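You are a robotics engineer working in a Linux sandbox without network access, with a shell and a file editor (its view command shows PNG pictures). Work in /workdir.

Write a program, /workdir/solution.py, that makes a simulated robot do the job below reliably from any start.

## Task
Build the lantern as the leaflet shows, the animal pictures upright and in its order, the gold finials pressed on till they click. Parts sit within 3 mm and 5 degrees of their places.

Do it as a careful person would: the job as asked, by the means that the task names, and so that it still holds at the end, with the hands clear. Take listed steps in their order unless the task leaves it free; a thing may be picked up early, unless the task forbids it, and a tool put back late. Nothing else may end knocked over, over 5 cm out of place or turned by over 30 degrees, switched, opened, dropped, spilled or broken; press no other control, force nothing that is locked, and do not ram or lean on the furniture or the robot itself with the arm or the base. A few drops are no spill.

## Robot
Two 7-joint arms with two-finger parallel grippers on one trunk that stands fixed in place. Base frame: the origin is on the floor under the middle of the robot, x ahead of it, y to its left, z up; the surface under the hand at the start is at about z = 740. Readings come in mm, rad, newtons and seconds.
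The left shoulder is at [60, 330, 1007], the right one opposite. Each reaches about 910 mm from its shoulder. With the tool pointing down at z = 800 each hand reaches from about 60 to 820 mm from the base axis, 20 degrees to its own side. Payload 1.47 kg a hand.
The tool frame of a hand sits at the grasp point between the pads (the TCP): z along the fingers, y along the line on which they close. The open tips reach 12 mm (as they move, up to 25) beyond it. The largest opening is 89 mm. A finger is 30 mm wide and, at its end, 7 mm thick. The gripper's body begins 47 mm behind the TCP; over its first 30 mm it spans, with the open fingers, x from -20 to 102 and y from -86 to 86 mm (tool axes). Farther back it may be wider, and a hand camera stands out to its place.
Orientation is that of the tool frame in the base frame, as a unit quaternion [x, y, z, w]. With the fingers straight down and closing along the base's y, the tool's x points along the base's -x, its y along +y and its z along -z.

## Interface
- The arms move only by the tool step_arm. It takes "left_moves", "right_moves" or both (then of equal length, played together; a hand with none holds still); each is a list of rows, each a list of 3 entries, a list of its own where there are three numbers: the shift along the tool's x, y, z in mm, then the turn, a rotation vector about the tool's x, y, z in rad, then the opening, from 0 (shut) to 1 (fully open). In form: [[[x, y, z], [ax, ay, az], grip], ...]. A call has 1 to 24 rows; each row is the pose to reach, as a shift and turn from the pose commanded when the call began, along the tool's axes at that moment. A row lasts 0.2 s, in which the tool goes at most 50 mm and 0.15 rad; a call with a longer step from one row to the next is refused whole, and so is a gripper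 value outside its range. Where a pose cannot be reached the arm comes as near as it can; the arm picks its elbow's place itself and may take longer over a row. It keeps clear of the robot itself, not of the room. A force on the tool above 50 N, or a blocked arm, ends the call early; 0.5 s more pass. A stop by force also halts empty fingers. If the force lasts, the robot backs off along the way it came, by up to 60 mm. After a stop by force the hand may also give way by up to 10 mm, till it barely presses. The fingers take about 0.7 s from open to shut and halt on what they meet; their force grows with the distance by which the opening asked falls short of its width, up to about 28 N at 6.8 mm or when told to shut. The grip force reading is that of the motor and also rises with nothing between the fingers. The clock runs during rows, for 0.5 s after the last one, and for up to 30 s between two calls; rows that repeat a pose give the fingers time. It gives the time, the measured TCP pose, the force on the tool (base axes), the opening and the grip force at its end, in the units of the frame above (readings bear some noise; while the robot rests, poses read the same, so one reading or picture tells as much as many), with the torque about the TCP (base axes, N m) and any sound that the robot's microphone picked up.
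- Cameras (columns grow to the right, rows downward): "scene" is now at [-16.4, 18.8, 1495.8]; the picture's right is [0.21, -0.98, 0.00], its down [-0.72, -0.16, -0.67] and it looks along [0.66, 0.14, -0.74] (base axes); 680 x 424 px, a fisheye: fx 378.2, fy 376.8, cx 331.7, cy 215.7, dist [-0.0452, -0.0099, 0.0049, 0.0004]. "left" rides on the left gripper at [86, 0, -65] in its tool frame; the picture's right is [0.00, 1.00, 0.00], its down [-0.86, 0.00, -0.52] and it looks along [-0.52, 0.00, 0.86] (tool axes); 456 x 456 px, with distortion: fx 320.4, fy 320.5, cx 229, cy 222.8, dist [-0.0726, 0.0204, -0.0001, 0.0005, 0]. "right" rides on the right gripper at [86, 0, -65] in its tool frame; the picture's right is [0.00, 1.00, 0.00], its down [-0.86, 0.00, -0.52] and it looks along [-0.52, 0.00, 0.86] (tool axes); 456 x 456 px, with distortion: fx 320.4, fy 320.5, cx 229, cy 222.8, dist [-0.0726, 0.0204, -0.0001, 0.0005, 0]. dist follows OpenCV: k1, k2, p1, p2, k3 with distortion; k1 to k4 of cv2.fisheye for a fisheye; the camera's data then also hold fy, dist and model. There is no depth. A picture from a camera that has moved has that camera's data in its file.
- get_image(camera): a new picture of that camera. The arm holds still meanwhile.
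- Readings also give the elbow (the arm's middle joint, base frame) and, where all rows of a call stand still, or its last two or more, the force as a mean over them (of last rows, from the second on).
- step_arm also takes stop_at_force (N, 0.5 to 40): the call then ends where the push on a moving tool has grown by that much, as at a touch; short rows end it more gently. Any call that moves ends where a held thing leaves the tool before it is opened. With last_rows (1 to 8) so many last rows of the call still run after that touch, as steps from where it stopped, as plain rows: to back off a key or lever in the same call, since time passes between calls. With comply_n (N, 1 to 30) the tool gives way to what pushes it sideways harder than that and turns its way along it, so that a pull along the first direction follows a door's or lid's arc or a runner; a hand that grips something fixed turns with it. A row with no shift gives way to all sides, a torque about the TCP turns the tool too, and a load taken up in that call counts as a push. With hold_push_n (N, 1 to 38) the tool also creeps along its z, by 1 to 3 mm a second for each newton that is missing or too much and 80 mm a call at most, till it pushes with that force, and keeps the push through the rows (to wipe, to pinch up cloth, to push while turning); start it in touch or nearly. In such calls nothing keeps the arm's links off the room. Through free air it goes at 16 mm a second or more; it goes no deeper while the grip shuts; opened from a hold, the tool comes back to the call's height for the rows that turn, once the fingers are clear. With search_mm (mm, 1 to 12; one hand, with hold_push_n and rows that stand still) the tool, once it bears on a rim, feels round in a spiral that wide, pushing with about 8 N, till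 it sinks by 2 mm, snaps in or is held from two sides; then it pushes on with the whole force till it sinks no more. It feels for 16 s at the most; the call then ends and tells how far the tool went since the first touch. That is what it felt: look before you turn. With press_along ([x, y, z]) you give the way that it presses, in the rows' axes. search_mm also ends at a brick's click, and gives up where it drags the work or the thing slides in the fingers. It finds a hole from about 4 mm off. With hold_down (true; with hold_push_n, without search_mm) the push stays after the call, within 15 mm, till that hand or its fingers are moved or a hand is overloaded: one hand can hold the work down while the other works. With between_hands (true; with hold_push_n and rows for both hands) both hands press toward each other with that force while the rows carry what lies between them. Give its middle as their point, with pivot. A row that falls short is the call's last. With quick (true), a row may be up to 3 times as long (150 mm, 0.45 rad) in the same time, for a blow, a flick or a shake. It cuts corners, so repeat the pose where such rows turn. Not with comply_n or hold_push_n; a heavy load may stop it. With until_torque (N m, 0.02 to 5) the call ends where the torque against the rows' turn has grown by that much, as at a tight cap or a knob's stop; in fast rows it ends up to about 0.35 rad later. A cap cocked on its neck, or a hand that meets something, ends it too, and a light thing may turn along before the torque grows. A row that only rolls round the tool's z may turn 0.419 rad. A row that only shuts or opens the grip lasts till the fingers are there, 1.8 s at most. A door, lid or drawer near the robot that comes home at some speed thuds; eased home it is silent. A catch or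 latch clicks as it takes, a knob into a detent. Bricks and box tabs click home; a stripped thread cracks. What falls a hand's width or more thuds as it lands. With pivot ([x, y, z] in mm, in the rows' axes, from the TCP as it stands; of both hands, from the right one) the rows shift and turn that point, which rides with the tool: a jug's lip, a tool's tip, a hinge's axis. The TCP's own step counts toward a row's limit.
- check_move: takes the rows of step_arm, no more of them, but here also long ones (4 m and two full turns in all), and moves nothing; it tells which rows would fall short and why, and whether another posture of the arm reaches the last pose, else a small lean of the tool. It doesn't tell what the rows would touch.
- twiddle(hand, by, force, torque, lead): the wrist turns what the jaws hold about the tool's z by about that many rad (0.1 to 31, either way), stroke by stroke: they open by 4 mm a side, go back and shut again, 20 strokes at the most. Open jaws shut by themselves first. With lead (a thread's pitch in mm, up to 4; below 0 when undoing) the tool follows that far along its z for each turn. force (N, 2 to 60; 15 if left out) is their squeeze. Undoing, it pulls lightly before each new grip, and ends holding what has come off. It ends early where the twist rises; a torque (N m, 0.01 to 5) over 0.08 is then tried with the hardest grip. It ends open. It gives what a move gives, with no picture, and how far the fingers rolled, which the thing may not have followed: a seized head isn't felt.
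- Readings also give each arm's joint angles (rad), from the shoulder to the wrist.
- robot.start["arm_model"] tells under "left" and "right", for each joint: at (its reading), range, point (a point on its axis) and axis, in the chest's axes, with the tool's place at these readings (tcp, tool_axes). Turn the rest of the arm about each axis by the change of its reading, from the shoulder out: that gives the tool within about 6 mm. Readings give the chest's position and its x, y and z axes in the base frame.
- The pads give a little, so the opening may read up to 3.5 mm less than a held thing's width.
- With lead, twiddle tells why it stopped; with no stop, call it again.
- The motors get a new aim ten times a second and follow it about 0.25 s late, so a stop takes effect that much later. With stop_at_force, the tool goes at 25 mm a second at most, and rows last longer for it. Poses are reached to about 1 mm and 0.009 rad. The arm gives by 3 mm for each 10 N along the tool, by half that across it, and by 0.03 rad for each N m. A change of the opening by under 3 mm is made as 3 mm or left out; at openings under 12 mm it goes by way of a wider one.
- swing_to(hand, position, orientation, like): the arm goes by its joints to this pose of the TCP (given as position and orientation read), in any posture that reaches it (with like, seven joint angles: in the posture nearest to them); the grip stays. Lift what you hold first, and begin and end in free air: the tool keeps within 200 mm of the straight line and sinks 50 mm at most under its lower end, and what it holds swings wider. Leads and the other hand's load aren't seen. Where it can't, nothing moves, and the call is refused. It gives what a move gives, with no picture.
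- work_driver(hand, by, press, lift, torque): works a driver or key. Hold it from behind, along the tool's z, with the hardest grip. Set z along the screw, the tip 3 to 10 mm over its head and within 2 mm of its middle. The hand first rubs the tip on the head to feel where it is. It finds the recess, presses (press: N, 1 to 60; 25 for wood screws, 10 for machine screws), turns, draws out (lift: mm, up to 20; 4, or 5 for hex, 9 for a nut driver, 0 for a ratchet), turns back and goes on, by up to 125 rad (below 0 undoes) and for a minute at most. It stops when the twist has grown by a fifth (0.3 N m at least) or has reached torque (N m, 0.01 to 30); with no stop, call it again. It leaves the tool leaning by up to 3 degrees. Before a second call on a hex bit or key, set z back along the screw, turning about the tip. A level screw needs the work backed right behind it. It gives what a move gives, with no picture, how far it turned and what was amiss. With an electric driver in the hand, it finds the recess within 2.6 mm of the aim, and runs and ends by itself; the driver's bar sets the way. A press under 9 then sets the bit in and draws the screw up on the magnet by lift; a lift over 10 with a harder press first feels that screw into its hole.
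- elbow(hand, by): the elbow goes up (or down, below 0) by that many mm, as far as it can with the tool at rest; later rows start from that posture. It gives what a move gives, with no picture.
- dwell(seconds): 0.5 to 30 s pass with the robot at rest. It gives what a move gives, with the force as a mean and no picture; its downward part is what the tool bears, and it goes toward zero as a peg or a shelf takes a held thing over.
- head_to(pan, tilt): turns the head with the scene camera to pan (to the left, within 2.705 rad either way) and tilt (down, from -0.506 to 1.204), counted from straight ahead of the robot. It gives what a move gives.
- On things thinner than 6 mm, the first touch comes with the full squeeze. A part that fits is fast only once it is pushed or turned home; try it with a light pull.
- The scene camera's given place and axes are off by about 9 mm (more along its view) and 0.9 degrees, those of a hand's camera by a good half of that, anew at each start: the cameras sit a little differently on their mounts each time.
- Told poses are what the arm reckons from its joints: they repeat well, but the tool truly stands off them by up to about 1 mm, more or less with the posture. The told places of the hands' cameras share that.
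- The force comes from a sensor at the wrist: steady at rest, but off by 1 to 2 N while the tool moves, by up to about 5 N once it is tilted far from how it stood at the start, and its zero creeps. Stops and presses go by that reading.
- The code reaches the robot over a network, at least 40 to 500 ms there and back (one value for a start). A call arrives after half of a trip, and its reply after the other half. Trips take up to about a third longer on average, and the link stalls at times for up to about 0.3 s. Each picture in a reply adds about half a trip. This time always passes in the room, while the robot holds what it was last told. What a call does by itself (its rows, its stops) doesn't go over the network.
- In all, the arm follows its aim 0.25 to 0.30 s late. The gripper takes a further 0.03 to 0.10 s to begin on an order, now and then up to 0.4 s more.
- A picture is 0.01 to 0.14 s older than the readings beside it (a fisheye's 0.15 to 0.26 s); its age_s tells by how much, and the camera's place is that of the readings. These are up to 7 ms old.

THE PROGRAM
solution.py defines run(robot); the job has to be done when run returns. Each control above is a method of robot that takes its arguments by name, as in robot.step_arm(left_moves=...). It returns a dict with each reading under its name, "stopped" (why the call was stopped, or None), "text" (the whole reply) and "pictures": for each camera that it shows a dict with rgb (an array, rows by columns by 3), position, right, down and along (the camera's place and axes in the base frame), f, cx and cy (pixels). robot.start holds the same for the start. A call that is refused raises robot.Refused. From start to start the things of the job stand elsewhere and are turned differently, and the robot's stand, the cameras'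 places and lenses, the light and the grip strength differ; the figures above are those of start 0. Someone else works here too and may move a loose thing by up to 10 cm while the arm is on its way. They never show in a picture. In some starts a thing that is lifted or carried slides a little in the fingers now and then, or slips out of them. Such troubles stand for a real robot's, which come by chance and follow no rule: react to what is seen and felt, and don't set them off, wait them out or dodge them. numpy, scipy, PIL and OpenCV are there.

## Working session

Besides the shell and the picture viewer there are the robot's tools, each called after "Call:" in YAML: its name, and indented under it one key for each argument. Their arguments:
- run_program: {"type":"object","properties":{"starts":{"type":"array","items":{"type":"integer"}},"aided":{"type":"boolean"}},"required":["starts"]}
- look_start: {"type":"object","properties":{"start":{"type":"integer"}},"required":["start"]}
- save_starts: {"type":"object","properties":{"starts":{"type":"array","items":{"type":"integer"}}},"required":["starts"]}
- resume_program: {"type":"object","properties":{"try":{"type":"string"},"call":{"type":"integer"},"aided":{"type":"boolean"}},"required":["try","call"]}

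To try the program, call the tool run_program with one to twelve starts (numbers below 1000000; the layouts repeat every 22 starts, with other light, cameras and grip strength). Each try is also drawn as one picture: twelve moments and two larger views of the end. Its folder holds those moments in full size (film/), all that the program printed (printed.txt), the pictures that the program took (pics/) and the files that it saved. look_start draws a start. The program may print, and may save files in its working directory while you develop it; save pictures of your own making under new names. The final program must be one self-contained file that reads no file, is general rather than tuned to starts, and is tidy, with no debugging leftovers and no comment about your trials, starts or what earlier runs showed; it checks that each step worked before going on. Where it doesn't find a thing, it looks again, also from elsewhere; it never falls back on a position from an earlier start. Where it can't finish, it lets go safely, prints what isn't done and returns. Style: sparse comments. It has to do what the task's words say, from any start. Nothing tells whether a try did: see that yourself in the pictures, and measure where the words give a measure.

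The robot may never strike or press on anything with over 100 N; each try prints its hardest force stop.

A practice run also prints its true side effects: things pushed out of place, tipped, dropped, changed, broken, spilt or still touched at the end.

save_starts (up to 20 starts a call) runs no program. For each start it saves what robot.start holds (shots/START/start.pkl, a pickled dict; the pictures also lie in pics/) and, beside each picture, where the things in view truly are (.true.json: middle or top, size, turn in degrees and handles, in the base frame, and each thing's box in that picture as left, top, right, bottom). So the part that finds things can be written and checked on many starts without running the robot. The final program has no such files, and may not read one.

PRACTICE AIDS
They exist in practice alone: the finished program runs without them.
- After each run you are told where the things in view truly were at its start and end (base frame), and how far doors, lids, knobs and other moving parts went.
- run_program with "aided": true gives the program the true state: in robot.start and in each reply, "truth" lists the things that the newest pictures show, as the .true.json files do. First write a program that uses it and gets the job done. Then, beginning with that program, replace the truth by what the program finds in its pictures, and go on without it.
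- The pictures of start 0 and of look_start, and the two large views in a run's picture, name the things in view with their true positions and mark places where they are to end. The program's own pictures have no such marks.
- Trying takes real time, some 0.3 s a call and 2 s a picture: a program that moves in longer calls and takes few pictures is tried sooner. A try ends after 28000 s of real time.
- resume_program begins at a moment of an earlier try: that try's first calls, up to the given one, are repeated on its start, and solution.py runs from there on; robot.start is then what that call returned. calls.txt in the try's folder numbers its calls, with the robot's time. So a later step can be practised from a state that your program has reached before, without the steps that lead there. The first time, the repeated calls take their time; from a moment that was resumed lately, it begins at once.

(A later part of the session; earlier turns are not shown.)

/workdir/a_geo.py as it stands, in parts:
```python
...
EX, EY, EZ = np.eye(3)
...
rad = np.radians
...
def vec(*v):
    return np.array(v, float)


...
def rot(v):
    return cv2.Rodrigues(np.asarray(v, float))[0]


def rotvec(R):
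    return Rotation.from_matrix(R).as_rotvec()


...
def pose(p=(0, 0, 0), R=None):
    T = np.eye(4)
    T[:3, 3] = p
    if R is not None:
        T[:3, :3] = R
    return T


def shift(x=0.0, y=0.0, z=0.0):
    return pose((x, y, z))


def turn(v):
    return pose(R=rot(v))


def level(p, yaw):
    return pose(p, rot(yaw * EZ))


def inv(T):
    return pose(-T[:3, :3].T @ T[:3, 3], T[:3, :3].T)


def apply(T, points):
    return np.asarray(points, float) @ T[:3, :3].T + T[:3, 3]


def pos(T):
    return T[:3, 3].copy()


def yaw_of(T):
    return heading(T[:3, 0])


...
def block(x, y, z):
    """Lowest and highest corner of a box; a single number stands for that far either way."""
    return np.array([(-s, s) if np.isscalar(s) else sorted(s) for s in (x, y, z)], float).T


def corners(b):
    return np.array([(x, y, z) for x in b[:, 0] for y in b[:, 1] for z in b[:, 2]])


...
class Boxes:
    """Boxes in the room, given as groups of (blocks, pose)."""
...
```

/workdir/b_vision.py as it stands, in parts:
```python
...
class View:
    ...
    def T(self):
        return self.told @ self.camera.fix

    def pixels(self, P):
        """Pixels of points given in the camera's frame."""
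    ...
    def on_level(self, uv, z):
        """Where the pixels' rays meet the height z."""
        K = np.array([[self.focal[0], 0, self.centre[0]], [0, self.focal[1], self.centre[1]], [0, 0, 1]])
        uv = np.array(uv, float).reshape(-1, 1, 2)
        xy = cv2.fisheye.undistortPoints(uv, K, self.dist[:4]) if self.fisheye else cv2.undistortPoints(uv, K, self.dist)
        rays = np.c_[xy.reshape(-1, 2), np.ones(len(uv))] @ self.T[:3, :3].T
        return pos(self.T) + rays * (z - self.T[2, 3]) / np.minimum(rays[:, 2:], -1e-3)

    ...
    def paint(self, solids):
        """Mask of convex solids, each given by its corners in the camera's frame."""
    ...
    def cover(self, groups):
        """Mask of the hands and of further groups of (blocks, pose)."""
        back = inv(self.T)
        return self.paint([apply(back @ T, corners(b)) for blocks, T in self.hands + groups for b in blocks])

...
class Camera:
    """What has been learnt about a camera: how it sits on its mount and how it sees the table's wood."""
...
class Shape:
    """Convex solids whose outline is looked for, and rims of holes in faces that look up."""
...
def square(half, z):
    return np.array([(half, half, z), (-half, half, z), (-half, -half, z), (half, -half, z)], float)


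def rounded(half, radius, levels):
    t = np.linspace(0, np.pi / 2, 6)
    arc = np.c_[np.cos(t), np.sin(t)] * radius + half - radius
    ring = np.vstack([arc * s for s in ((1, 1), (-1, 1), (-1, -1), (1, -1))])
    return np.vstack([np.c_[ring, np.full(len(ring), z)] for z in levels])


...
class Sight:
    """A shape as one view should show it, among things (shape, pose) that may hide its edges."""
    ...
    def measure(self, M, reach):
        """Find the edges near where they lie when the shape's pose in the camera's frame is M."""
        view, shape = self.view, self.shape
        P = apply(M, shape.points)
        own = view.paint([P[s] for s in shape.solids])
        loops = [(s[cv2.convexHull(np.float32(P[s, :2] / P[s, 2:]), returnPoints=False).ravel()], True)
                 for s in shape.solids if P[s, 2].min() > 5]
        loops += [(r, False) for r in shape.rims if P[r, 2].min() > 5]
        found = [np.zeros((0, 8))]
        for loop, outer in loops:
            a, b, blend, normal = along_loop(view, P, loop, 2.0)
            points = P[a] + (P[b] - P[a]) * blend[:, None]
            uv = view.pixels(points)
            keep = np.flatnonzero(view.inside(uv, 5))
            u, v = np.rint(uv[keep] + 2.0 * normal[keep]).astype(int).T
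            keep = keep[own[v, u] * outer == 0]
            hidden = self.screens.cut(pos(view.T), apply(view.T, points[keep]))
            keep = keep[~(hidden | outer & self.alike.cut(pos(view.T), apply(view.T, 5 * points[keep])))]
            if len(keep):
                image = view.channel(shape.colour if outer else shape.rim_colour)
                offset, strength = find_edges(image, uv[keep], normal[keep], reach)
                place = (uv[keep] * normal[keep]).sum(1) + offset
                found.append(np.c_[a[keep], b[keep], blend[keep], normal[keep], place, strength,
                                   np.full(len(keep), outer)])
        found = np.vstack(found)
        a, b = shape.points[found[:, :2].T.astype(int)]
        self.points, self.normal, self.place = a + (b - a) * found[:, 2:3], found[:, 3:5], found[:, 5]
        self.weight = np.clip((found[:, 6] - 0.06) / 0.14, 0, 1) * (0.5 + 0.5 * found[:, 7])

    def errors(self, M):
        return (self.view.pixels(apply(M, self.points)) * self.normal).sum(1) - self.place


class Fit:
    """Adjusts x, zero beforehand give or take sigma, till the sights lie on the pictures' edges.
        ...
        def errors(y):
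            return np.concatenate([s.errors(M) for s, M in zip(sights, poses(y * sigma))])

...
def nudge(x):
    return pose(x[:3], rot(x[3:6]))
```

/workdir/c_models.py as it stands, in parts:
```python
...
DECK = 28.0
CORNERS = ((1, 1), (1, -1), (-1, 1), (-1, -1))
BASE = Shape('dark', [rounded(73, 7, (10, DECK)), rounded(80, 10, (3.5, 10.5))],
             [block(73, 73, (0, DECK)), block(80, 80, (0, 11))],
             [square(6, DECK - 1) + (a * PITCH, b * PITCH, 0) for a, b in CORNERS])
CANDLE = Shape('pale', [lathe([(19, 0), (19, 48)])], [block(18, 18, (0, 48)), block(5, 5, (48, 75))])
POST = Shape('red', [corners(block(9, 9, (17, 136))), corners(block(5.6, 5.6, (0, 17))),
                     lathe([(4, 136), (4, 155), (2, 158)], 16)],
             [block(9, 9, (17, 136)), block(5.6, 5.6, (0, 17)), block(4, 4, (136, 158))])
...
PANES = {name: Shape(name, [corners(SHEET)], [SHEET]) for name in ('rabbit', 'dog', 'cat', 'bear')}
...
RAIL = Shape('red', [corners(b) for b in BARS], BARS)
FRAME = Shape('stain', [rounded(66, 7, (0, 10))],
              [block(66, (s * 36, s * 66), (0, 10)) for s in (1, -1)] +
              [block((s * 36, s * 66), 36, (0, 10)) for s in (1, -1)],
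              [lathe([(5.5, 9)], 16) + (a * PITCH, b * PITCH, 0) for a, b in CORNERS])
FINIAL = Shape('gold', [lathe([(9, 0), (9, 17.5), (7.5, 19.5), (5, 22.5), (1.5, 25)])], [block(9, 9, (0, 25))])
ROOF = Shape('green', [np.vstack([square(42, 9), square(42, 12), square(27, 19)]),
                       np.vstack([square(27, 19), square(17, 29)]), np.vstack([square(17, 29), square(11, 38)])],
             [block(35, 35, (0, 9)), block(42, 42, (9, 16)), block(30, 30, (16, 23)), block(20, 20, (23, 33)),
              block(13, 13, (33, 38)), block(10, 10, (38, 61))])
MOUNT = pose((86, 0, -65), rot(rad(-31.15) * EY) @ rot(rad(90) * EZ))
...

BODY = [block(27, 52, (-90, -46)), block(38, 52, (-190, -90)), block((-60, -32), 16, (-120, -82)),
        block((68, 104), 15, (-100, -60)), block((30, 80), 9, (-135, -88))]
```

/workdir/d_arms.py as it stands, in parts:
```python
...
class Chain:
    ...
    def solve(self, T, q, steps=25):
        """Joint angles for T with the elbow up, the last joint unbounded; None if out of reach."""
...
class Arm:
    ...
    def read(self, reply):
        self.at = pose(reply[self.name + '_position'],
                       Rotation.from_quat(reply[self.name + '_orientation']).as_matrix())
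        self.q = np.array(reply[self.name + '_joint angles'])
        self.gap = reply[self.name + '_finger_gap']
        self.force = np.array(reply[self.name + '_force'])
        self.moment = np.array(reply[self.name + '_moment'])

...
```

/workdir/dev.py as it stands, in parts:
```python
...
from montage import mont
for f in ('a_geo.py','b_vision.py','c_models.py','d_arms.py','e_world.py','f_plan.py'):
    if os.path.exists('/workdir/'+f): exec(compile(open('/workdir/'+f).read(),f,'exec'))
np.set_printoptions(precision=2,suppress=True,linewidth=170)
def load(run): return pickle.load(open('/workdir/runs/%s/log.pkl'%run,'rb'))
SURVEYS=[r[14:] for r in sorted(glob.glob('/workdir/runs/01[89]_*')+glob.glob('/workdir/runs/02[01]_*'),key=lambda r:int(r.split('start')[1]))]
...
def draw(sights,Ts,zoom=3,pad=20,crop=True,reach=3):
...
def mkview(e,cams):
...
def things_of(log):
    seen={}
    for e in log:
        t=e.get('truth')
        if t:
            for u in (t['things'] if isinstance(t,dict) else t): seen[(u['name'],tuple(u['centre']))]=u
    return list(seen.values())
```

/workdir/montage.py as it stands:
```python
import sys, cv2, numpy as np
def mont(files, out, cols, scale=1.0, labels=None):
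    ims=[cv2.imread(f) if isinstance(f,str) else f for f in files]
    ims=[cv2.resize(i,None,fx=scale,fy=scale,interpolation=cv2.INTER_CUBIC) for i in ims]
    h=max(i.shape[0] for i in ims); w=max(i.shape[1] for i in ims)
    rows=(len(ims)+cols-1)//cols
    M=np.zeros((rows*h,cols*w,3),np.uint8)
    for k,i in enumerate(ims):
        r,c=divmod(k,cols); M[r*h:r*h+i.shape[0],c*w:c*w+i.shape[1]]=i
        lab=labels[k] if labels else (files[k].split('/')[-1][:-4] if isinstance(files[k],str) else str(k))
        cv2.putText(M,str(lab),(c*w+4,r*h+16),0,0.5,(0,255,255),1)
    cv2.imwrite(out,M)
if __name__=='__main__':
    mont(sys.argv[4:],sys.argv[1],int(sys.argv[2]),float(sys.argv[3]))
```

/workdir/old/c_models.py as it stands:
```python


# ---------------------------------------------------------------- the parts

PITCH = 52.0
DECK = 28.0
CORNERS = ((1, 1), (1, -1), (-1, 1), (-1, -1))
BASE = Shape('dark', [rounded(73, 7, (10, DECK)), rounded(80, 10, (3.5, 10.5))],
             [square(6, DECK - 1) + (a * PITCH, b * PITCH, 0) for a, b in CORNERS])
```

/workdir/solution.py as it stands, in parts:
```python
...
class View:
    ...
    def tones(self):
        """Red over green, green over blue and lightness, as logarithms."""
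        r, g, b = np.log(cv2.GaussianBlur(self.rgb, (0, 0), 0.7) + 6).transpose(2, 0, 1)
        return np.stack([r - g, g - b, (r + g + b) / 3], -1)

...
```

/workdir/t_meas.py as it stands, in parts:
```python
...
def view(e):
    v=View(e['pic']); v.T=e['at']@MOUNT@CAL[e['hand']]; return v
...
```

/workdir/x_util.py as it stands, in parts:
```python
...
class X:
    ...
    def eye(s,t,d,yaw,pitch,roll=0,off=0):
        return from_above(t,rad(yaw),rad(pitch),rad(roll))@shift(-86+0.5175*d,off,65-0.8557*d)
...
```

View /tmp/m.png

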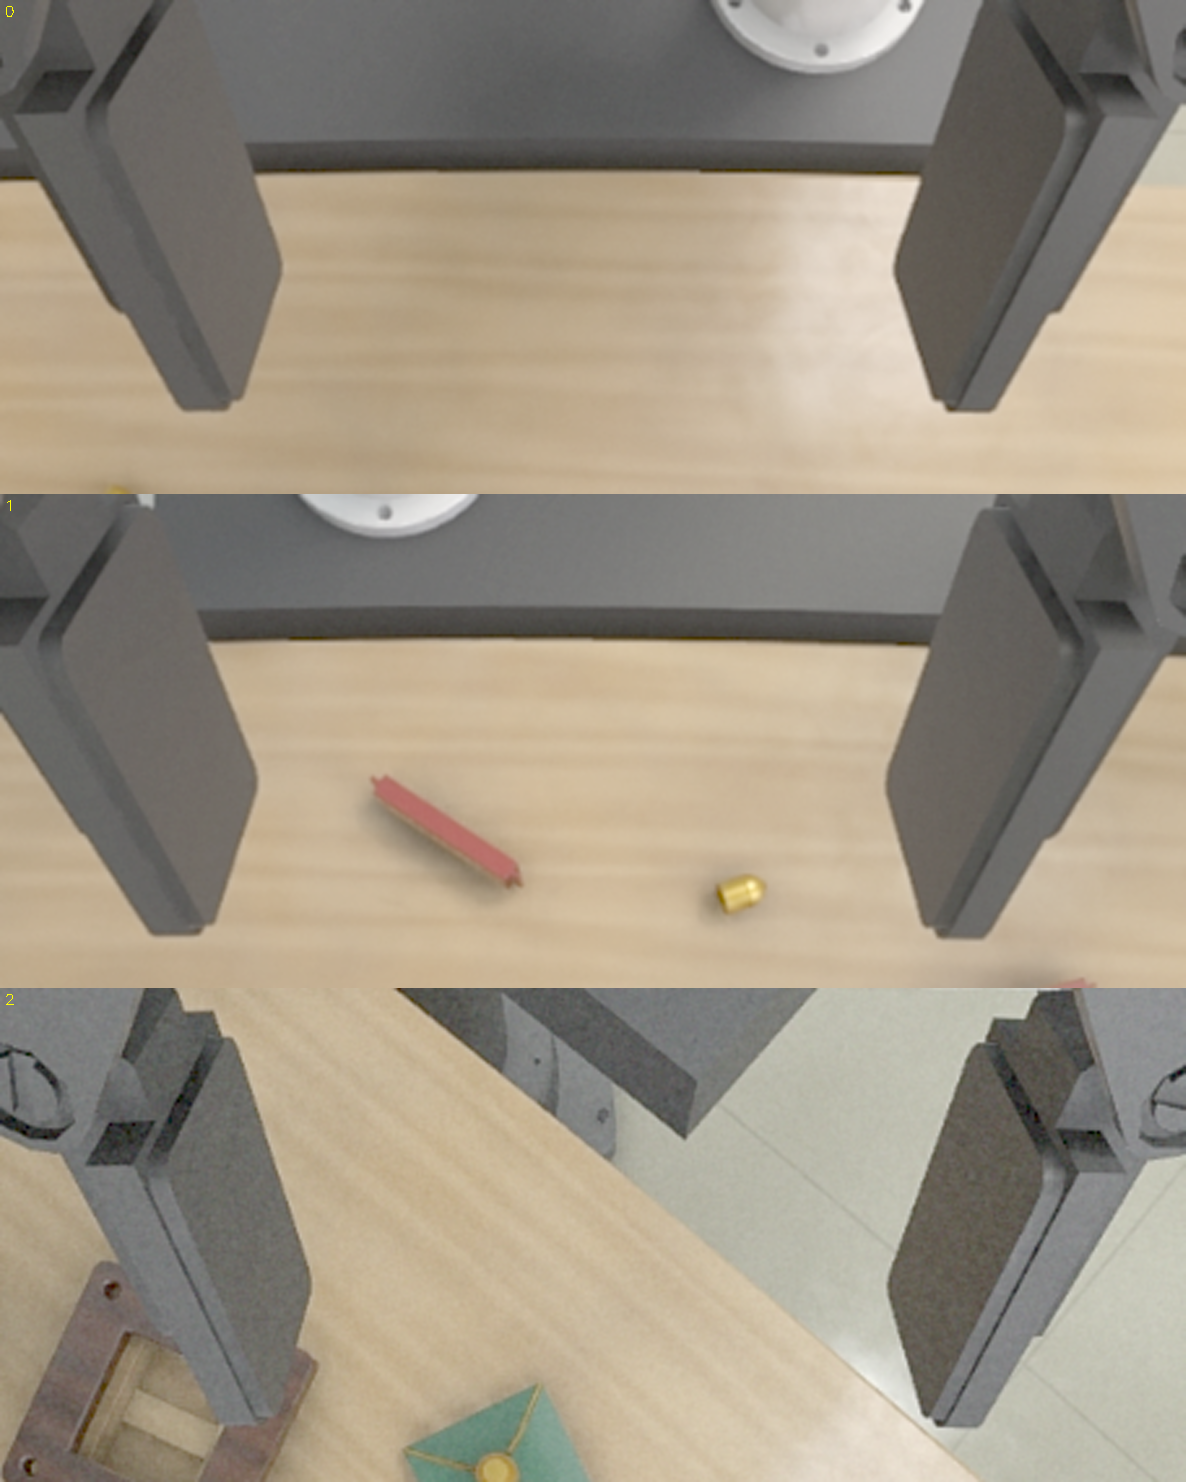

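```bash
cd /workdir && cat > t_fing.py <<'E'
from dev import *
for r in SURVEYS[:4]:
    log=load(r); o=[]
    for i in (1,4,5,6,7,10,12,13):
        e=log[i]; p=e['pic']; M=inv(e['at'])@pose(p['position'],np.column_stack([p['right'],p['down'],p['along']])); o.append(pos(M))
    print(r,*o,np.degrees(rotvec(MOUNT[:3,:3].T@M[:3,:3])))
cal=pickle.load(open('cal.pkl','rb'))
def pads(p,gap=88.8):
    px,pz,pr,mx,mz,mr,y0,y1,y2=p
    def plate(x,z,r,ys):
        t=np.linspace(0,np.pi/2,5)
        arc=np.c_[x-r+r*np.cos(t),z-r+r*np.sin(t)]
        ring=np.vstack([arc,arc*(-1,1),[(x,z-30),(-x,z-30)]])
        return np.vstack([np.c_[ring[:,0],np.full(len(ring),y),ring[:,1]] for y in ys])
    h=gap/2
    S=[plate(px,pz,pr,(h+y0,h+y1)),plate(mx,mz,mr,(h+y1,h+y2))]
    return Shape('dark',S+[s*(1,-1,1) for s in S],[])
p0=vec(14,12,3,15,12.4,2,0,2,7)
P=[]
for r in SURVEYS:
    log=load(r); cams={n:Camera() for n in ('scene','left','right')}
    V=[mkview(e,cams) for e in log]
    for name in ('left','right'):
        cam=cams[name]; cam.fix=cal[r]['fix'][name]
        VV=[v for v,e in zip(V,log) if e['hand']==name and e['tag'] in('base','top')]
        P.append((r,name,cam,VV,cal[r]['B']))
def finger_sights(VV,shape):
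    S=[]
    for v in VV:
        s=Sight(v,shape); T=v.told@inv(MOUNT)
        s.screens=Boxes([([block(30,90,(-40,-12)),block(30,(52.5,90),(-40,1)),block(30,(-52.5,-90),(-40,1))],T)]); S.append(s)
    return S
from scipy.optimize import least_squares
p=p0.copy()
for it in range(4):
    shape=pads(p); terms=[]
    for r,name,cam,VV,B in P:
        FS=finger_sights(VV[-3:],shape); BS=[Sight(v,BASE) for v in VV]; n=len(BS)
        x0=np.r_[pos(cam.fix),rotvec(cam.fix[:3,:3])]
        def poses(x):
            C=cam.fix@nudge(x[:6]); Bx=level(pos(B)+x[6:9],yaw_of(B)+x[9])
            return [inv(MOUNT@C)]*len(FS)+[inv(shift(*x[10+3*i:13+3*i])@s.view.told@C)@Bx for i,s in enumerate(BS)]
        f=Fit(FS+BS,poses,[3,3,5,.02,.02,.02,3,3,3,.05]+[0.35]*3*n,(8,5,3,2) if it==0 else (3,2))
        cam.fix=cam.fix@nudge(f.x[:6]); B[:]=level(pos(B)+f.x[6:9],yaw_of(B)+f.x[9]) if name=='left' else B
        M=inv(MOUNT@cam.fix); s=FS[0]
        g=[]
        for s in FS: s.measure(M,2.5)
        terms.append((FS,M))
        if it==3: print(r[-3:],name[0],pos(cam.fix),np.degrees(rotvec(cam.fix[:3,:3])),pos(B) if name=='left' else f.x[6:9],np.round(np.degrees(yaw_of(B) if name=='left' else f.x[9]),2),round(f.score,2),'views',np.round(np.abs(f.x[10:]).max(),2))
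    # shape update: points are blends of shape.points; rebuild through nearest-corner offsets
    base=shape.points
    from scipy.spatial import cKDTree
    def blend_of(s):
        best=[]
        A=base[:,None]; D=base[None]-A; L=(D**2).sum(-1)+1e-9
        for q in s.points:
            t=np.clip(((q-A)*D).sum(-1)/L,0,1); d=((A+t[...,None]*D-q)**2).sum(-1)+1e-9*L
            i,j=np.unravel_index(d.argmin(),d.shape); best.append((i,j,t[i,j]))
        return np.array(best)
    data=[(s,M,blend_of(s)) for FS,M in terms for s in FS[:1]]
    def res(q):
        pts=pads(q).points; out=[(q-p0)/1.0]
        for s,M,b in data:
            a,c=pts[b[:,0].astype(int)],pts[b[:,1].astype(int)]
            out.append(s.weight*((s.view.pixels(apply(M,a+(c-a)*b[:,2:]))*s.normal).sum(1)-s.place))
        return np.concatenate(out)
    sol=least_squares(res,p,loss='cauchy',f_scale=0.5); p=sol.x; print(it,p,np.median(np.abs(sol.fun)))
FS,M=terms[2]; s=FS[0]; s.shape=pads(p)
mont([draw([s],[s.view.T@M],3)],'/tmp/m.png',1,1)
E
time python3 t_fing.py
```

```text
018_start220 [ 86.99   0.59 -65.03] [ 86.91   0.37 -65.15] [ 87.35   0.17 -65.1 ] [ 86.24   0.87 -65.4 ] [ 86.69  -0.62 -65.1 ] [ 87.83  -0.42 -64.91] [ 87.53   0.16 -64.8 ] [ 87.47  -1.26 -64.87] [-0.07  0.03  0.  ]
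018_start221 [ 87.03   0.23 -64.77] [ 87.19  -0.   -64.77] [ 86.98  -0.1  -64.81] [ 86.46   0.65 -65.07] [ 86.3   -0.4  -65.36] [ 87.19  -0.97 -64.84] [ 87.51  -0.08 -64.35] [ 86.54  -1.25 -65.16] [0.07 0.01 0.02]
019_start222 [ 86.7    0.67 -65.02] [ 87.03   0.3  -64.96] [ 87.06   0.46 -64.83] [ 85.74   0.14 -65.67] [ 86.97  -0.67 -64.97] [ 85.48   1.09 -65.65] [ 87.47   0.86 -64.77] [ 87.53  -1.15 -64.71] [ 0.03 -0.01  0.04]
019_start223 [ 86.28  -0.44 -65.11] [ 85.86  -0.3  -65.54] [ 86.14  -0.05 -65.55] [ 86.2   -0.83 -65.19] [ 86.56   0.29 -65.66] [ 85.7    1.04 -65.84] [ 85.5   -0.24 -66.11] [ 86.75   0.86 -65.82] [-0.1  -0.03  0.  ]
0 [14.05 12.21  3.23 15.36 13.07  3.83  0.11  1.93  6.84] 0.11868870850790358
1 [14.07 12.18  3.22 15.29 13.15  3.84  0.1   1.89  6.92] 0.08165768548742847
2 [14.07 12.18  3.2  15.25 13.2   3.86  0.11  1.92  6.97] 0.07898643628425361
220 l [ 3.47 -3.71  4.55] [ 0.77 -0.26 -0.25] [539.73 199.34 737.26] -0.1 0.94 views 0.72
220 r [6.44 4.85 7.13] [ 0.84 -0.41  1.45] [ 0.39 -0.21  1.43] -1.29 0.9 views 0.26
221 l [ 0.15 -3.43 -1.43] [-0.21 -0.14 -0.  ] [540.29 100.09 737.35] -0.08 0.98 views 0.7
221 r [ 2.41 -3.7   5.9 ] [ 0.25  0.05 -0.14] [0.33 0.74 0.53] 0.04 0.95 views 0.3
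222 l [-1.89  4.5   7.43] [-0.08 -0.33 -0.33] [541.03 200.84 737.74] 0.06 0.89 views 0.47
222 r [ 0.1  -5.16  6.29] [ 0.58  0.23 -0.01] [-0.83  0.24  0.02] -0.04 0.97 views 0.25
223 l [ 0.89  0.53 12.49] [ 0.93  0.   -0.1 ] [540.21  99.69 737.84] -0.04 0.89 views 0.64
223 r [5.87 3.39 3.92] [ 0.24 -0.88 -0.87] [-1.74 -1.33  7.17] 0.8 0.81 views 0.45
224 l [-6.67  1.13 10.05] [0.37 0.1  0.18] [539.5  200.6  737.29] 0.01 0.93 views 0.64
224 r [ 1.62  0.92 -0.74] [ 0.18 -0.84  0.08] [ 0.74 -0.39  0.31] -0.01 0.89 views 0.51
225 l [-1.08 -5.87  5.22] [-0.07  0.61 -0.07] [540.06  49.69 737.98] -0.04 0.92 views 0.51
225 r [-2.47  2.78  0.83] [ 0.69 -0.07 -0.23] [ 0.45  0.4  -0.39] 0.07 0.95 views 0.55
226 l [ 1.49 -3.82 -1.39] [0.26 0.4  0.1 ] [540.19 149.88 737.71] -0.06 0.93 views 0.56
226 r [-2.45 -3.08 -2.34] [0.66 0.13 0.16] [ 0.38  0.28 -0.38] 0.04 0.96 views 0.44
227 l [-1.18  5.9  -1.05] [ 0.26  0.53 -0.21] [539.63 149.73 737.72] -0.1 0.95 views 0.69
227 r [-1.27  0.97  6.74] [ 0.31  0.49 -0.1 ] [ 1.26  0.4  -0.05] 0.03 0.91 views 0.24
228 l [-2.41 -2.93  4.26] [ 0.44 -0.28  0.24] [540.67 149.91 738.01] -0.02 0.98 views 0.72
228 r [ 6.64 -2.27 -8.2 ] [ 0.01 -0.35 -0.05] [-0.41 -1.85  1.98] -0.48 0.86 views 0.44
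229 l [ 2.37 -0.17 -9.49] [ 0.52 -0.33 -0.09] [590.55 149.89 738.11] -0.01 0.9 views 0.52
229 r [2.9  0.25 4.13] [-0.08  0.38  0.15] [ 1.02 -0.01 -0.09] 0.06 0.93 views 0.18
230 l [ 0.02 -4.72  5.57] [ 0.06  0.13 -0.12] [540.45 199.75 737.62] -0.08 0.92 views 0.84
230 r [ 4.66  4.33 -8.06] [-0.06 -0.79 -0.1 ] [0.04 0.32 1.32] -0.02 0.92 views 0.18
231 l [ 0.97 -3.3  -6.48] [ 0.07  0.33 -0.52] [589.31 148.7  737.86] -0.21 0.98 views 0.66
231 r [-4.71  2.77  8.2 ] [-0.03 -0.08 -0.38] [ 0.76  1.69 -0.22] 0.24 0.97 views 0.39
232 l [3.74 3.99 6.33] [ 0.85 -0.28  0.18] [540.04 150.24 737.91] -0.04 0.94 views 0.58
232 r [-1.26 -1.24  1.57] [0.5  0.56 0.25] [ 0.73  0.41 -0.23] 0.03 0.92 views 0.41
233 l [-3.32 -0.91  4.75] [-0.01 -0.22  0.1 ] [540.47 199.69 738.2 ] 0.01 0.93 views 0.58
233 r [ 2.49  0.9  17.25] [ 0.23 -0.05 -0.38] [ 0.35  0.59 -0.32] 0.07 0.98 views 0.34
234 l [2.32 6.05 3.02] [-0.49  0.3  -0.22] [591.02 149.51 738.  ] -0.01 0.94 views 0.52
234 r [ 1.03 -1.73 -6.97] [-0.55 -0.76 -0.18] [-0.69  1.24 -0.03] 0.27 0.83 views 0.85
235 l [1.87 3.96 6.09] [ 0.4  -0.76 -0.01] [590.62  99.61 737.99] -0.02 0.92 views 0.6
235 r [ 4.01  0.42 -4.5 ] [-0.12 -0.73  0.72] [-0.63  1.31 -0.81] 0.12 0.96 views 0.32
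236 l [  2.48  -0.98 -10.51] [ 0.55 -0.15 -0.3 ] [539.5   99.79 737.21] -0.05 0.94 views 0.75
236 r [-1.82  0.03 -3.4 ] [-0.03 -0.46  0.02] [ 0.01 -0.71 -1.18] -0.02 0.9 views 0.4
237 l [-0.04  3.3  -4.05] [ 0.28 -0.03 -0.05] [540.4   50.03 737.78] 0.01 0.95 views 0.75
237 r [  0.05   3.26 -10.9 ] [-0.07  0.34  0.16] [-0.09  0.37 -0.23] -0.02 0.93 views 0.21
238 l [-2.74 -1.11 -4.93] [-0.06 -0.07  0.15] [540.56 100.64 737.  ] 0.1 0.99 views 0.65
238 r [ 2.71 -3.36  3.13] [ 0.34 -0.29 -0.13] [0.02 0.11 0.7 ] -0.02 0.94 views 0.4
239 l [-0.21  3.15 11.7 ] [ 0.2  -0.43 -0.26] [539.22  50.79 737.27] -0.05 0.95 views 0.56
239 r [ 1.14  0.93 -4.9 ] [ 0.59 -0.24 -0.33] [2.55 0.39 2.73] 0.03 0.98 views 0.59
240 l [ 2.04 -0.24  4.09] [-0.02 -0.34 -0.3 ] [540.44  99.65 737.45] -0.02 0.98 views 0.72
240 r [ 6.4  -1.59 -3.88] [-0.11 -0.43 -0.1 ] [-0.63  0.61 -0.58] 0.05 0.93 views 0.56
241 l [-0.31 -1.39  2.55] [ 0.31 -0.06 -0.3 ] [539.36 150.82 736.89] -0.06 0.97 views 0.59
241 r [-2.17  4.64  6.16] [-0.11 -0.3   0.04] [ 1.28 -0.68  0.86] 0.04 0.95 views 0.19
3 [14.05 12.18  3.17 15.23 13.22  3.83  0.13  1.95  7.01] 0.0790574692210555
real	0m46.252s
user	1m15.426s
sys	0m2.255s
```

```bash
cd /workdir && python3 - <<'E'
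s=open('dev.py').read()
s=s.replace("exec(compile(open('/workdir/'+f).read(),f,'exec'))","exec(compile(open('/workdir/'+f).read().replace('found = np.vstack(found)','self.found = found = np.vstack(found)'),f,'exec'))")
s+='''def repoint(s,shape):
    a,b=shape.points[s.found[:,:2].T.astype(int)]; s.points=a+(b-a)*s.found[:,2:3]
'''
open('dev.py','w').write(s)
E
cat > t_fing2.py <<'E'
from dev import *
mode=sys.argv[1]
cal=pickle.load(open('cal.pkl','rb'))
def pads(p,gap=88.8):
    px,pz,pr,mx,mz,mr,y0,y1,y2=p
    def plate(x,z,r,ys):
        t=np.linspace(0,np.pi/2,5)
        arc=np.c_[x-r+r*np.cos(t),z-r+r*np.sin(t)]
        ring=np.vstack([arc,arc*(-1,1),[(x,z-30),(-x,z-30)]])
        return np.vstack([np.c_[ring[:,0],np.full(len(ring),y),ring[:,1]] for y in ys])
    h=gap/2
    S=[plate(px,pz,pr,(h+y0,h+y1)),plate(mx,mz,mr,(h+y1,h+y2))]
    return Shape('dark',S+[s*(1,-1,1) for s in S],[])
def base(p):
    return Shape('dark',[rounded(p[0],p[1],(10,p[2])),rounded(p[3],p[4],(p[5],p[6]))],[],[square(p[7],p[8])+(a*52,b*52,0) for a,b in CORNERS])
p0=vec(14.05,12.18,3.2,15.2,13.2,3.8,0.1,1.95,7, 73,7,28,80,10,3.5,10.5,6,27); ps=vec(*[1.5]*6,.3,1,1,*[2]*9)
P=[]
for r in SURVEYS:
    log=load(r); cams={n:Camera() for n in ('scene','left','right')}
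    V=[mkview(e,cams) for e in log]
    for v,e in zip(V,log):
        p=e['pic']
        if mode=='told': v.told=pose(p['position'],rot(rotvec(np.column_stack([p['right'],p['down'],p['along']]))))
    for name in ('left','right'):
        cam=cams[name]
        VV=[v for v,e in zip(V,log) if e['hand']==name and e['tag'] in('base','top')]
        B=cal[r]['B'].copy(); B[:3,:3]=np.eye(3); B[2,3]=740
        P.append([r,name,cam,VV,B,None])
p=p0.copy(); n0=len(p)
for it in range(5):
    H=np.eye(n0); g=(p-p0)/ps; rows=[]
    for item in P:
        r,name,cam,VV,B,x=item
        FS=[]
        for v in VV[-3:]:
            s=Sight(v,pads(p[:9])); s.screens=Boxes([([block(30,90,(-40,-12)),block(30,(52.5,90),(-40,1)),block(30,(-52.5,-90),(-40,1))],v.told@inv(MOUNT))]); FS.append(s)
        BS=[Sight(v,base(p[9:])) for v in VV]; S=FS+BS
        sig=vec(5,5,8,.008,.008,.008,2,2,.6,.003,*[0.35]*3*len(BS))
        def poses(x):
            C=nudge(x[:6]); Bx=level(pos(B)+x[6:9],x[9])
            return [inv(MOUNT@C)]*len(FS)+[inv(shift(*x[10+3*i:13+3*i])@s.view.told@C)@Bx for i,s in enumerate(BS)]
        if x is None:
            f=Fit(FS,lambda x:[inv(MOUNT@nudge(x))]*3,sig[:6],(30,20,12,8,5,3)); x0=np.r_[f.x,np.zeros(len(sig)-6)]
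            x=x0+Fit(S,lambda y:poses(x0+y),sig,(8,5,3,2)).x
        for s,M in zip(S,poses(x)): s.measure(M,2)
        def err(x,q):
            if q is not None:
                a,b=pads(q[:9]),base(q[9:])
                for s in FS: repoint(s,a)
                for s in BS: repoint(s,b)
            return np.concatenate([s.errors(M) for s,M in zip(S,poses(x))])
        Jg=np.column_stack([err(x,p+0.01*ps*d) for d in np.eye(n0)]); e=err(x,p); Jg=(Jg-e[:,None])/0.01
        Jl=np.column_stack([(err(x+0.01*sig*d,None)-e)/0.01 for d in np.eye(len(x))])
        w=np.concatenate([s.weight for s in S])/(1+(e/0.7)**2)**2*2
        A=np.linalg.inv(Jl.T@(Jl*w[:,None])+np.eye(len(x))); C=Jl.T@(Jg*w[:,None]); b=Jl.T@(w*e)+x/sig
        H+=Jg.T@(Jg*w[:,None])-C.T@A@C; g+=Jg.T@(w*e)-C.T@A@b; rows.append((A,C,b,sig,e)); item[5]=x
    dp=-np.linalg.solve(H,g); p=p+dp*ps
    for item,(A,C,b,sig,e) in zip(P,rows): item[5]=item[5]-A@(b+C@dp)*sig
    X=np.array([i[5][:10] for i in P])
    print(it,p,np.median(np.abs(np.concatenate([r[4] for r in rows]))),'view rms',np.sqrt(np.mean(np.concatenate([i[5][10:] for i in P])**2)).round(3))
X[:,[3,4,5,9]]=np.degrees(X[:,[3,4,5,9]]); print(np.sqrt(np.diag(np.linalg.inv(H)))*ps)
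for k in (0,1): print(X[k::2].mean(0),X[k::2].std(0))
nom=np.array([np.round(pos(i[4])[:2]/10)*10 for i in P]); d=np.array([pos(i[4])[:2]+i[5][6:8] for i in P])-nom
print('xy err',d[::2].mean(0),d[::2].std(0),d[1::2].mean(0),d[1::2].std(0))
if mode=='tool':
    for r,name,cam,VV,B,x in P:
        cal[r]['fix'][name]=nudge(x[:6])
        if name=='left': cal[r]['B']=level(pos(B)+x[6:9],x[9])
    pickle.dump(cal,open('cal2.pkl','wb'))
E
(OMP_NUM_THREADS=1 python3 t_fing2.py told > /tmp/a.txt 2>&1 &) ; OMP_NUM_THREADS=1 python3 t_fing2.py tool; sleep 5; cat /tmp/a.txt
```

```text
0 [14.43 11.    3.33 15.5  12.17  4.01  0.33  2.24  7.23 73.48  7.58 26.76 79.91 10.25  2.84 10.31  5.99 26.5 ] 0.16265814751386642 view rms 0.226
1 [14.54 10.88  3.43 15.5  12.05  3.97  0.33  2.25  7.25 73.85  8.02 26.23 79.87 10.33  2.82 10.46  5.98 26.54] 0.16228021681308746 view rms 0.235
2 [14.57 10.77  3.45 15.53 11.93  3.95  0.31  2.22  7.22 74.22  8.42 25.68 79.84 10.35  2.78 10.55  5.98 26.57] 0.17250166088342667 view rms 0.244
3 [14.58 10.7   3.49 15.53 11.84  3.93  0.3   2.19  7.2  74.61  8.83 25.09 79.83 10.35  2.74 10.62  5.98 26.61] 0.18355143070220237 view rms 0.253
4 [14.58 10.68  3.54 15.5  11.8   3.94  0.31  2.2   7.2  75.02  9.22 24.46 79.81 10.34  2.66 10.67  5.98 26.64] 0.1934991031885147 view rms 0.261
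[0.35 0.38 0.22 0.34 0.4  0.17 0.2  0.22 0.25 0.02 0.06 0.19 0.02 0.04 0.22 0.18 0.01 0.18]
[ 0.08  0.6   0.34  0.28 -0.05 -0.11  0.05 -0.01 -0.04 -0.03] [2.42 3.4  6.22 0.35 0.32 0.2  0.2  0.21 0.36 0.06]
[ 0.71  1.02 -0.65  0.22 -0.08 -0.03 -0.14 -0.26  0.02 -0.01] [2.89 2.68 6.43 0.31 0.44 0.23 1.   1.05 0.97 0.12]
xy err [ 0.02 -0.04] [0.55 0.62] [-0.17 -0.28] [0.78 0.89]
0 [14.08 10.77  3.37 15.1  11.96  4.03  0.48  2.41  7.42 73.47  7.57 27.54 79.9  10.25  3.58 11.1   5.99 27.29] 0.16060849279163847 view rms 0.222
1 [14.13 10.53  3.47 15.05 11.76  4.01  0.47  2.42  7.43 73.85  8.   27.08 79.86 10.33  3.57 11.32  5.98 27.39] 0.1598077118396759 view rms 0.229
2 [14.12 10.44  3.51 15.02 11.66  3.98  0.47  2.41  7.43 74.22  8.41 26.56 79.84 10.35  3.55 11.43  5.98 27.45] 0.17070180922746658 view rms 0.235
3 [14.14 10.34  3.53 15.   11.57  3.98  0.45  2.4   7.42 74.61  8.81 25.98 79.82 10.35  3.52 11.5   5.98 27.5 ] 0.18185357749461417 view rms 0.241
4 [14.15 10.25  3.53 15.   11.48  3.97  0.43  2.38  7.4  75.02  9.2  25.36 79.8  10.34  3.46 11.57  5.98 27.54] 0.19356514513492584 view rms 0.247
[0.35 0.38 0.22 0.34 0.4  0.17 0.2  0.22 0.25 0.02 0.06 0.19 0.02 0.04 0.22 0.18 0.01 0.18]
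[ 0.07  1.08 -0.08  0.25 -0.05 -0.12  0.12  0.07 -0.01 -0.03] [2.41 3.32 6.24 0.38 0.32 0.2  0.51 0.51 0.43 0.06]
[ 0.67  1.61 -1.04  0.21 -0.08 -0.03 -0.08 -0.32  0.01 -0.03] [3.04 2.58 6.53 0.31 0.47 0.23 1.24 1.21 0.93 0.14]
xy err [0.09 0.05] [0.63 0.81] [-0.1  -0.35] [1.04 1.01]
```

```bash
cd /workdir && python3 - <<'E'
s=open('b_vision.py').read()
old=s[s.index("        own = view.paint([P[s] for s in shape.solids])"):s.index("        found = [np.zeros((0, 8))]")]
new='''        loops = [(s[cv2.convexHull(np.float32(P[s, :2] / P[s, 2:]), returnPoints=False).ravel()], True,
                  [P[other] for other in shape.solids if other is not s]) for s in shape.solids if P[s, 2].min() > 5]
        loops += [(r, False, []) for r in shape.rims if P[r, 2].min() > 5]
'''
s=s.replace(old,new).replace("for loop, outer in loops:","for loop, outer, rest in loops:")
s=s.replace('''            u, v = np.rint(uv[keep] + 2.0 * normal[keep]).astype(int).T
            keep = keep[own[v, u] * outer == 0]
''','''            own = view.paint(rest)
            for out in (0.0, 2.0):
                u, v = np.rint(uv[keep] + out * normal[keep]).astype(int).T
                keep = keep[own[v, u] == 0]
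''')
open('b_vision.py','w').write(s)
E
OMP_NUM_THREADS=1 python3 t_fing2.py tool
```

```text
0 [14.35 11.02  3.2  15.51 12.17  3.96  0.34  2.26  7.26 73.11  7.21 27.28 79.94 10.28  3.13 10.02  5.99 26.43] 0.13747599720954895 view rms 0.22
1 [14.49 10.87  3.28 15.57 12.03  3.94  0.31  2.23  7.24 73.15  7.28 27.25 79.92 10.36  3.22 10.1   5.98 26.44] 0.12800247222187977 view rms 0.228
2 [14.53 10.84  3.31 15.59 11.99  3.91  0.31  2.23  7.23 73.17  7.32 27.23 79.91 10.39  3.24 10.12  5.98 26.43] 0.12797819077968597 view rms 0.232
3 [14.54 10.83  3.31 15.59 11.99  3.92  0.31  2.23  7.23 73.18  7.33 27.21 79.9  10.4   3.26 10.13  5.98 26.42] 0.1275340020657154 view rms 0.234
4 [14.54 10.85  3.33 15.59 11.99  3.92  0.31  2.22  7.22 73.18  7.34 27.18 79.9  10.41  3.26 10.12  5.98 26.4 ] 0.12734982371335946 view rms 0.233
[0.35 0.38 0.24 0.34 0.4  0.17 0.21 0.23 0.25 0.05 0.09 0.2  0.02 0.04 0.22 0.19 0.01 0.19]
[ 0.09  0.29  0.47  0.22 -0.05 -0.11  0.02 -0.02 -0.01 -0.02] [2.41 3.44 6.24 0.36 0.32 0.2  0.2  0.21 0.31 0.05]
[ 0.65  0.77 -0.19  0.18 -0.1  -0.05 -0.01 -0.22  0.    0.  ] [3.59 2.76 7.33 0.32 0.52 0.25 0.86 1.24 0.62 0.11]
xy err [-0.01 -0.05] [0.54 0.61] [-0.04 -0.25] [0.61 1.18]
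```

```bash
cd /workdir && python3 - <<'E'
s=open('c_models.py').read()
s=s.replace("[rounded(73, 7, (10, DECK)), rounded(80, 10, (3.5, 10.5))]","[rounded(73.2, 7.3, (10, 27.2)), rounded(79.9, 10.4, (3.3, 10.1))]").replace("square(6, DECK - 1)","square(6, 26.4)")
s=s.replace('''BODY = [''','''def finger_plate(half, end, radius, faces):
    t = np.linspace(0, np.pi / 2, 5)
    arc = np.c_[half - radius + radius * np.cos(t), end - radius + radius * np.sin(t)]
    ring = np.vstack([arc, arc * (-1, 1), [(half, end - 30), (-half, end - 30)]])
    return np.vstack([np.c_[ring[:, 0], np.full(len(ring), y), ring[:, 1]] for y in faces])


PLATES = [finger_plate(14.5, 10.85, 3.3, (44.7, 46.6)), finger_plate(15.6, 12.0, 3.9, (46.6, 51.6))]
OPEN_TIPS = Shape('dark', PLATES + [p * (1, -1, 1) for p in PLATES], [])
KNUCKLES = [block(30, 90, (-40, -12)), block(30, (53.5, 90), (-40, 0)), block(30, (-53.5, -90), (-40, 0))]
BODY = [''')
open('c_models.py','w').write(s)
s=open('dev.py').read()
s+='''CAL=pickle.load(open('/workdir/cal2.pkl','rb'))
def truth_things(log):
    out=[]
    for t in things_of(log):
        n=t['name']; c=np.array(t['centre']); y=rad(t['yaw'])
        sh=PANES[n.split()[0]] if 'pane' in n and 'stand' not in n else {'electric candle':CANDLE,'fret rail':RAIL,'gold finial':FINIAL,'grooved post':POST,'lantern roof':ROOF,'top frame':FRAME}.get(n)
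        if sh is None: continue
        T=level(c,y)
        if sh is FINIAL: T=T@turn(-np.pi/2*EY)
        out.append((n.split()[0] if 'pane' in n else n.split()[1],sh,T@shift(z=-t['size'][2]/2)))
    return out
def survey(r):
    log=load(r); cams={n:Camera() for n in ('scene','left','right')}
    for n in cams: cams[n].fix=CAL[r]['fix'][n]
    return log,[mkview(e,cams) for e in log],CAL[r]['B']
'''
open('dev.py','w').write(s)
E
cat > t_col.py <<'E'
from dev import *
S={}
for r in SURVEYS:
    log,V,B=survey(r); T=truth_things(log)+[('base',BASE,B)]
    for v,e in zip(V,log):
        if v.fisheye: continue
        back=inv(v.T); masks=[v.paint([apply(back@t,sh.points[s]) for s in sh.solids]) if n!='frame' else v.paint([apply(back@t,corners(b)) for b in sh.blocks]) for n,sh,t in T]
        tot=sum(masks)+cv2.dilate(v.cover([]),np.ones((9,9)))*2
        for (n,sh,t),m in zip(T,masks):
            if n in PANES: m=m&~v.paint([apply(back@t,corners(block(39,2,(-10,88))))])&~v.paint([apply(back@t,corners(block(50,15,(-10,16))))])&1
            if n=='post': m=m&~v.paint([apply(back@t,corners(block(12,12,(0,19))))])&1
            m=cv2.erode((m*(tot==1)).astype(np.uint8),np.ones((3,3)))
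            S.setdefault(n,[]).append(v.tones[m>0])
        vv,uu=np.mgrid[:456:5,:456:5].reshape(2,-1); p=v.on_level(np.c_[uu,vv],740)-pos(B)
        ok=(p[:,0]>-280)&(p[:,0]<230)&(p[:,1]>-420)&(p[:,1]<480)&(cv2.dilate(tot,np.ones((5,5)))[vv,uu]==0)
        S.setdefault('wood',[]).append(v.tones[vv[ok],uu[ok]])
S={k:np.vstack(v) for k,v in S.items()}; pickle.dump(S,open('tones.pkl','wb'))
cols=dict(wood=(120,120,120),base=(40,40,90),frame=(130,60,90),post=(0,0,255),rail=(100,100,255),finial=(0,190,230),candle=(255,255,255),roof=(0,200,0),rabbit=(100,255,255),cat=(0,130,255),dog=(255,80,0),bear=(255,0,200))
ims=[]
for a,b,ra,rb in ((0,1,(-1.2,1.4),(-1.4,1.8)),(2,1,(-2.4,1),(-1.4,1.8))):
    im=np.zeros((800,900,3),np.uint8)
    for t in np.arange(-2.4,2,0.2):
        x=int((t-ra[0])/(ra[1]-ra[0])*900); y=int(800-(t-rb[0])/(rb[1]-rb[0])*800)
        cv2.line(im,(x,0),(x,800),(40,40,40)); cv2.line(im,(0,y),(900,y),(40,40,40)); cv2.putText(im,'%.1f'%t,(x,795),0,0.4,(200,200,200)); cv2.putText(im,'%.1f'%t,(0,y),0,0.4,(200,200,200))
    for n,c in cols.items():
        P=S[n][np.random.randint(len(S[n]),size=30000 if n=='wood' else 2500)]
        x=((P[:,a]-ra[0])/(ra[1]-ra[0])*900).astype(int).clip(0,899); y=(800-(P[:,b]-rb[0])/(rb[1]-rb[0])*800).astype(int).clip(0,799)
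        im[y,x]=c
    ims.append(im)
for n in cols: print('%-7s'%n,len(S[n]),*np.percentile(S[n],(2,15,50,85,98),axis=0).T)
mont(ims,'/tmp/m.png',2,1)
E
python3 t_col.py
```

```text
wood    1142640 [-0.1  -0.03 -0.    0.02  0.06] [-0.22 -0.06 -0.    0.04  0.12] [-0.66 -0.22  0.01  0.24  0.56]
base    5689247 [-0.22 -0.1  -0.01  0.07  0.16] [-0.36 -0.3  -0.26 -0.21 -0.15] [-2.17 -0.97 -0.7  -0.47 -0.15]
frame   1396905 [-0.18 -0.12 -0.04  0.06  0.17] [-0.38 -0.31 -0.28 -0.17  0.16] [-1.46 -0.83 -0.38 -0.01  0.58]
post    460944 [0.13 0.42 0.72 0.98 1.28] [-0.29 -0.14  0.01  0.1   0.21] [-2.17 -1.53 -0.99 -0.67 -0.25]
rail    540647 [0.12 0.3  0.61 0.79 0.88] [-0.31 -0.27 -0.13  0.34  0.57] [-1.42 -0.97 -0.67 -0.49 -0.08]
finial  52543 [-0.07  0.02  0.07  0.16  0.26] [0.08 0.46 0.73 0.9  1.14] [-1.12 -0.67 -0.39  0.13  0.56]
candle  208336 [-0.18 -0.17 -0.15 -0.1   0.09] [-0.23 -0.21 -0.19 -0.14  0.44] [-0.33 -0.05  0.23  0.45  0.59]
roof    201126 [-0.76 -0.7  -0.57 -0.23  0.1 ] [-0.28 -0.17 -0.1   0.11  0.75] [-0.98 -0.75 -0.47 -0.18  0.15]
rabbit  6394 [-0.38 -0.06 -0.01  0.01  0.03] [-0.39  0.08  0.29  0.45  0.49] [-0.7  -0.27 -0.15  0.1   0.31]
cat     9140 [0.02 0.1  0.22 0.3  0.32] [0.02 0.11 0.31 0.54 0.62] [-0.59 -0.41 -0.23 -0.04  0.07]
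dog     6765 [-0.44 -0.4  -0.27 -0.11 -0.03] [-0.79 -0.75 -0.63 -0.35 -0.16] [-0.69 -0.57 -0.32 -0.08  0.36]
bear    4525 [0.   0.03 0.1  0.15 0.17] [-0.65 -0.62 -0.53 -0.27 -0.01] [-0.52 -0.34 -0.21 -0.1  -0.02]
```

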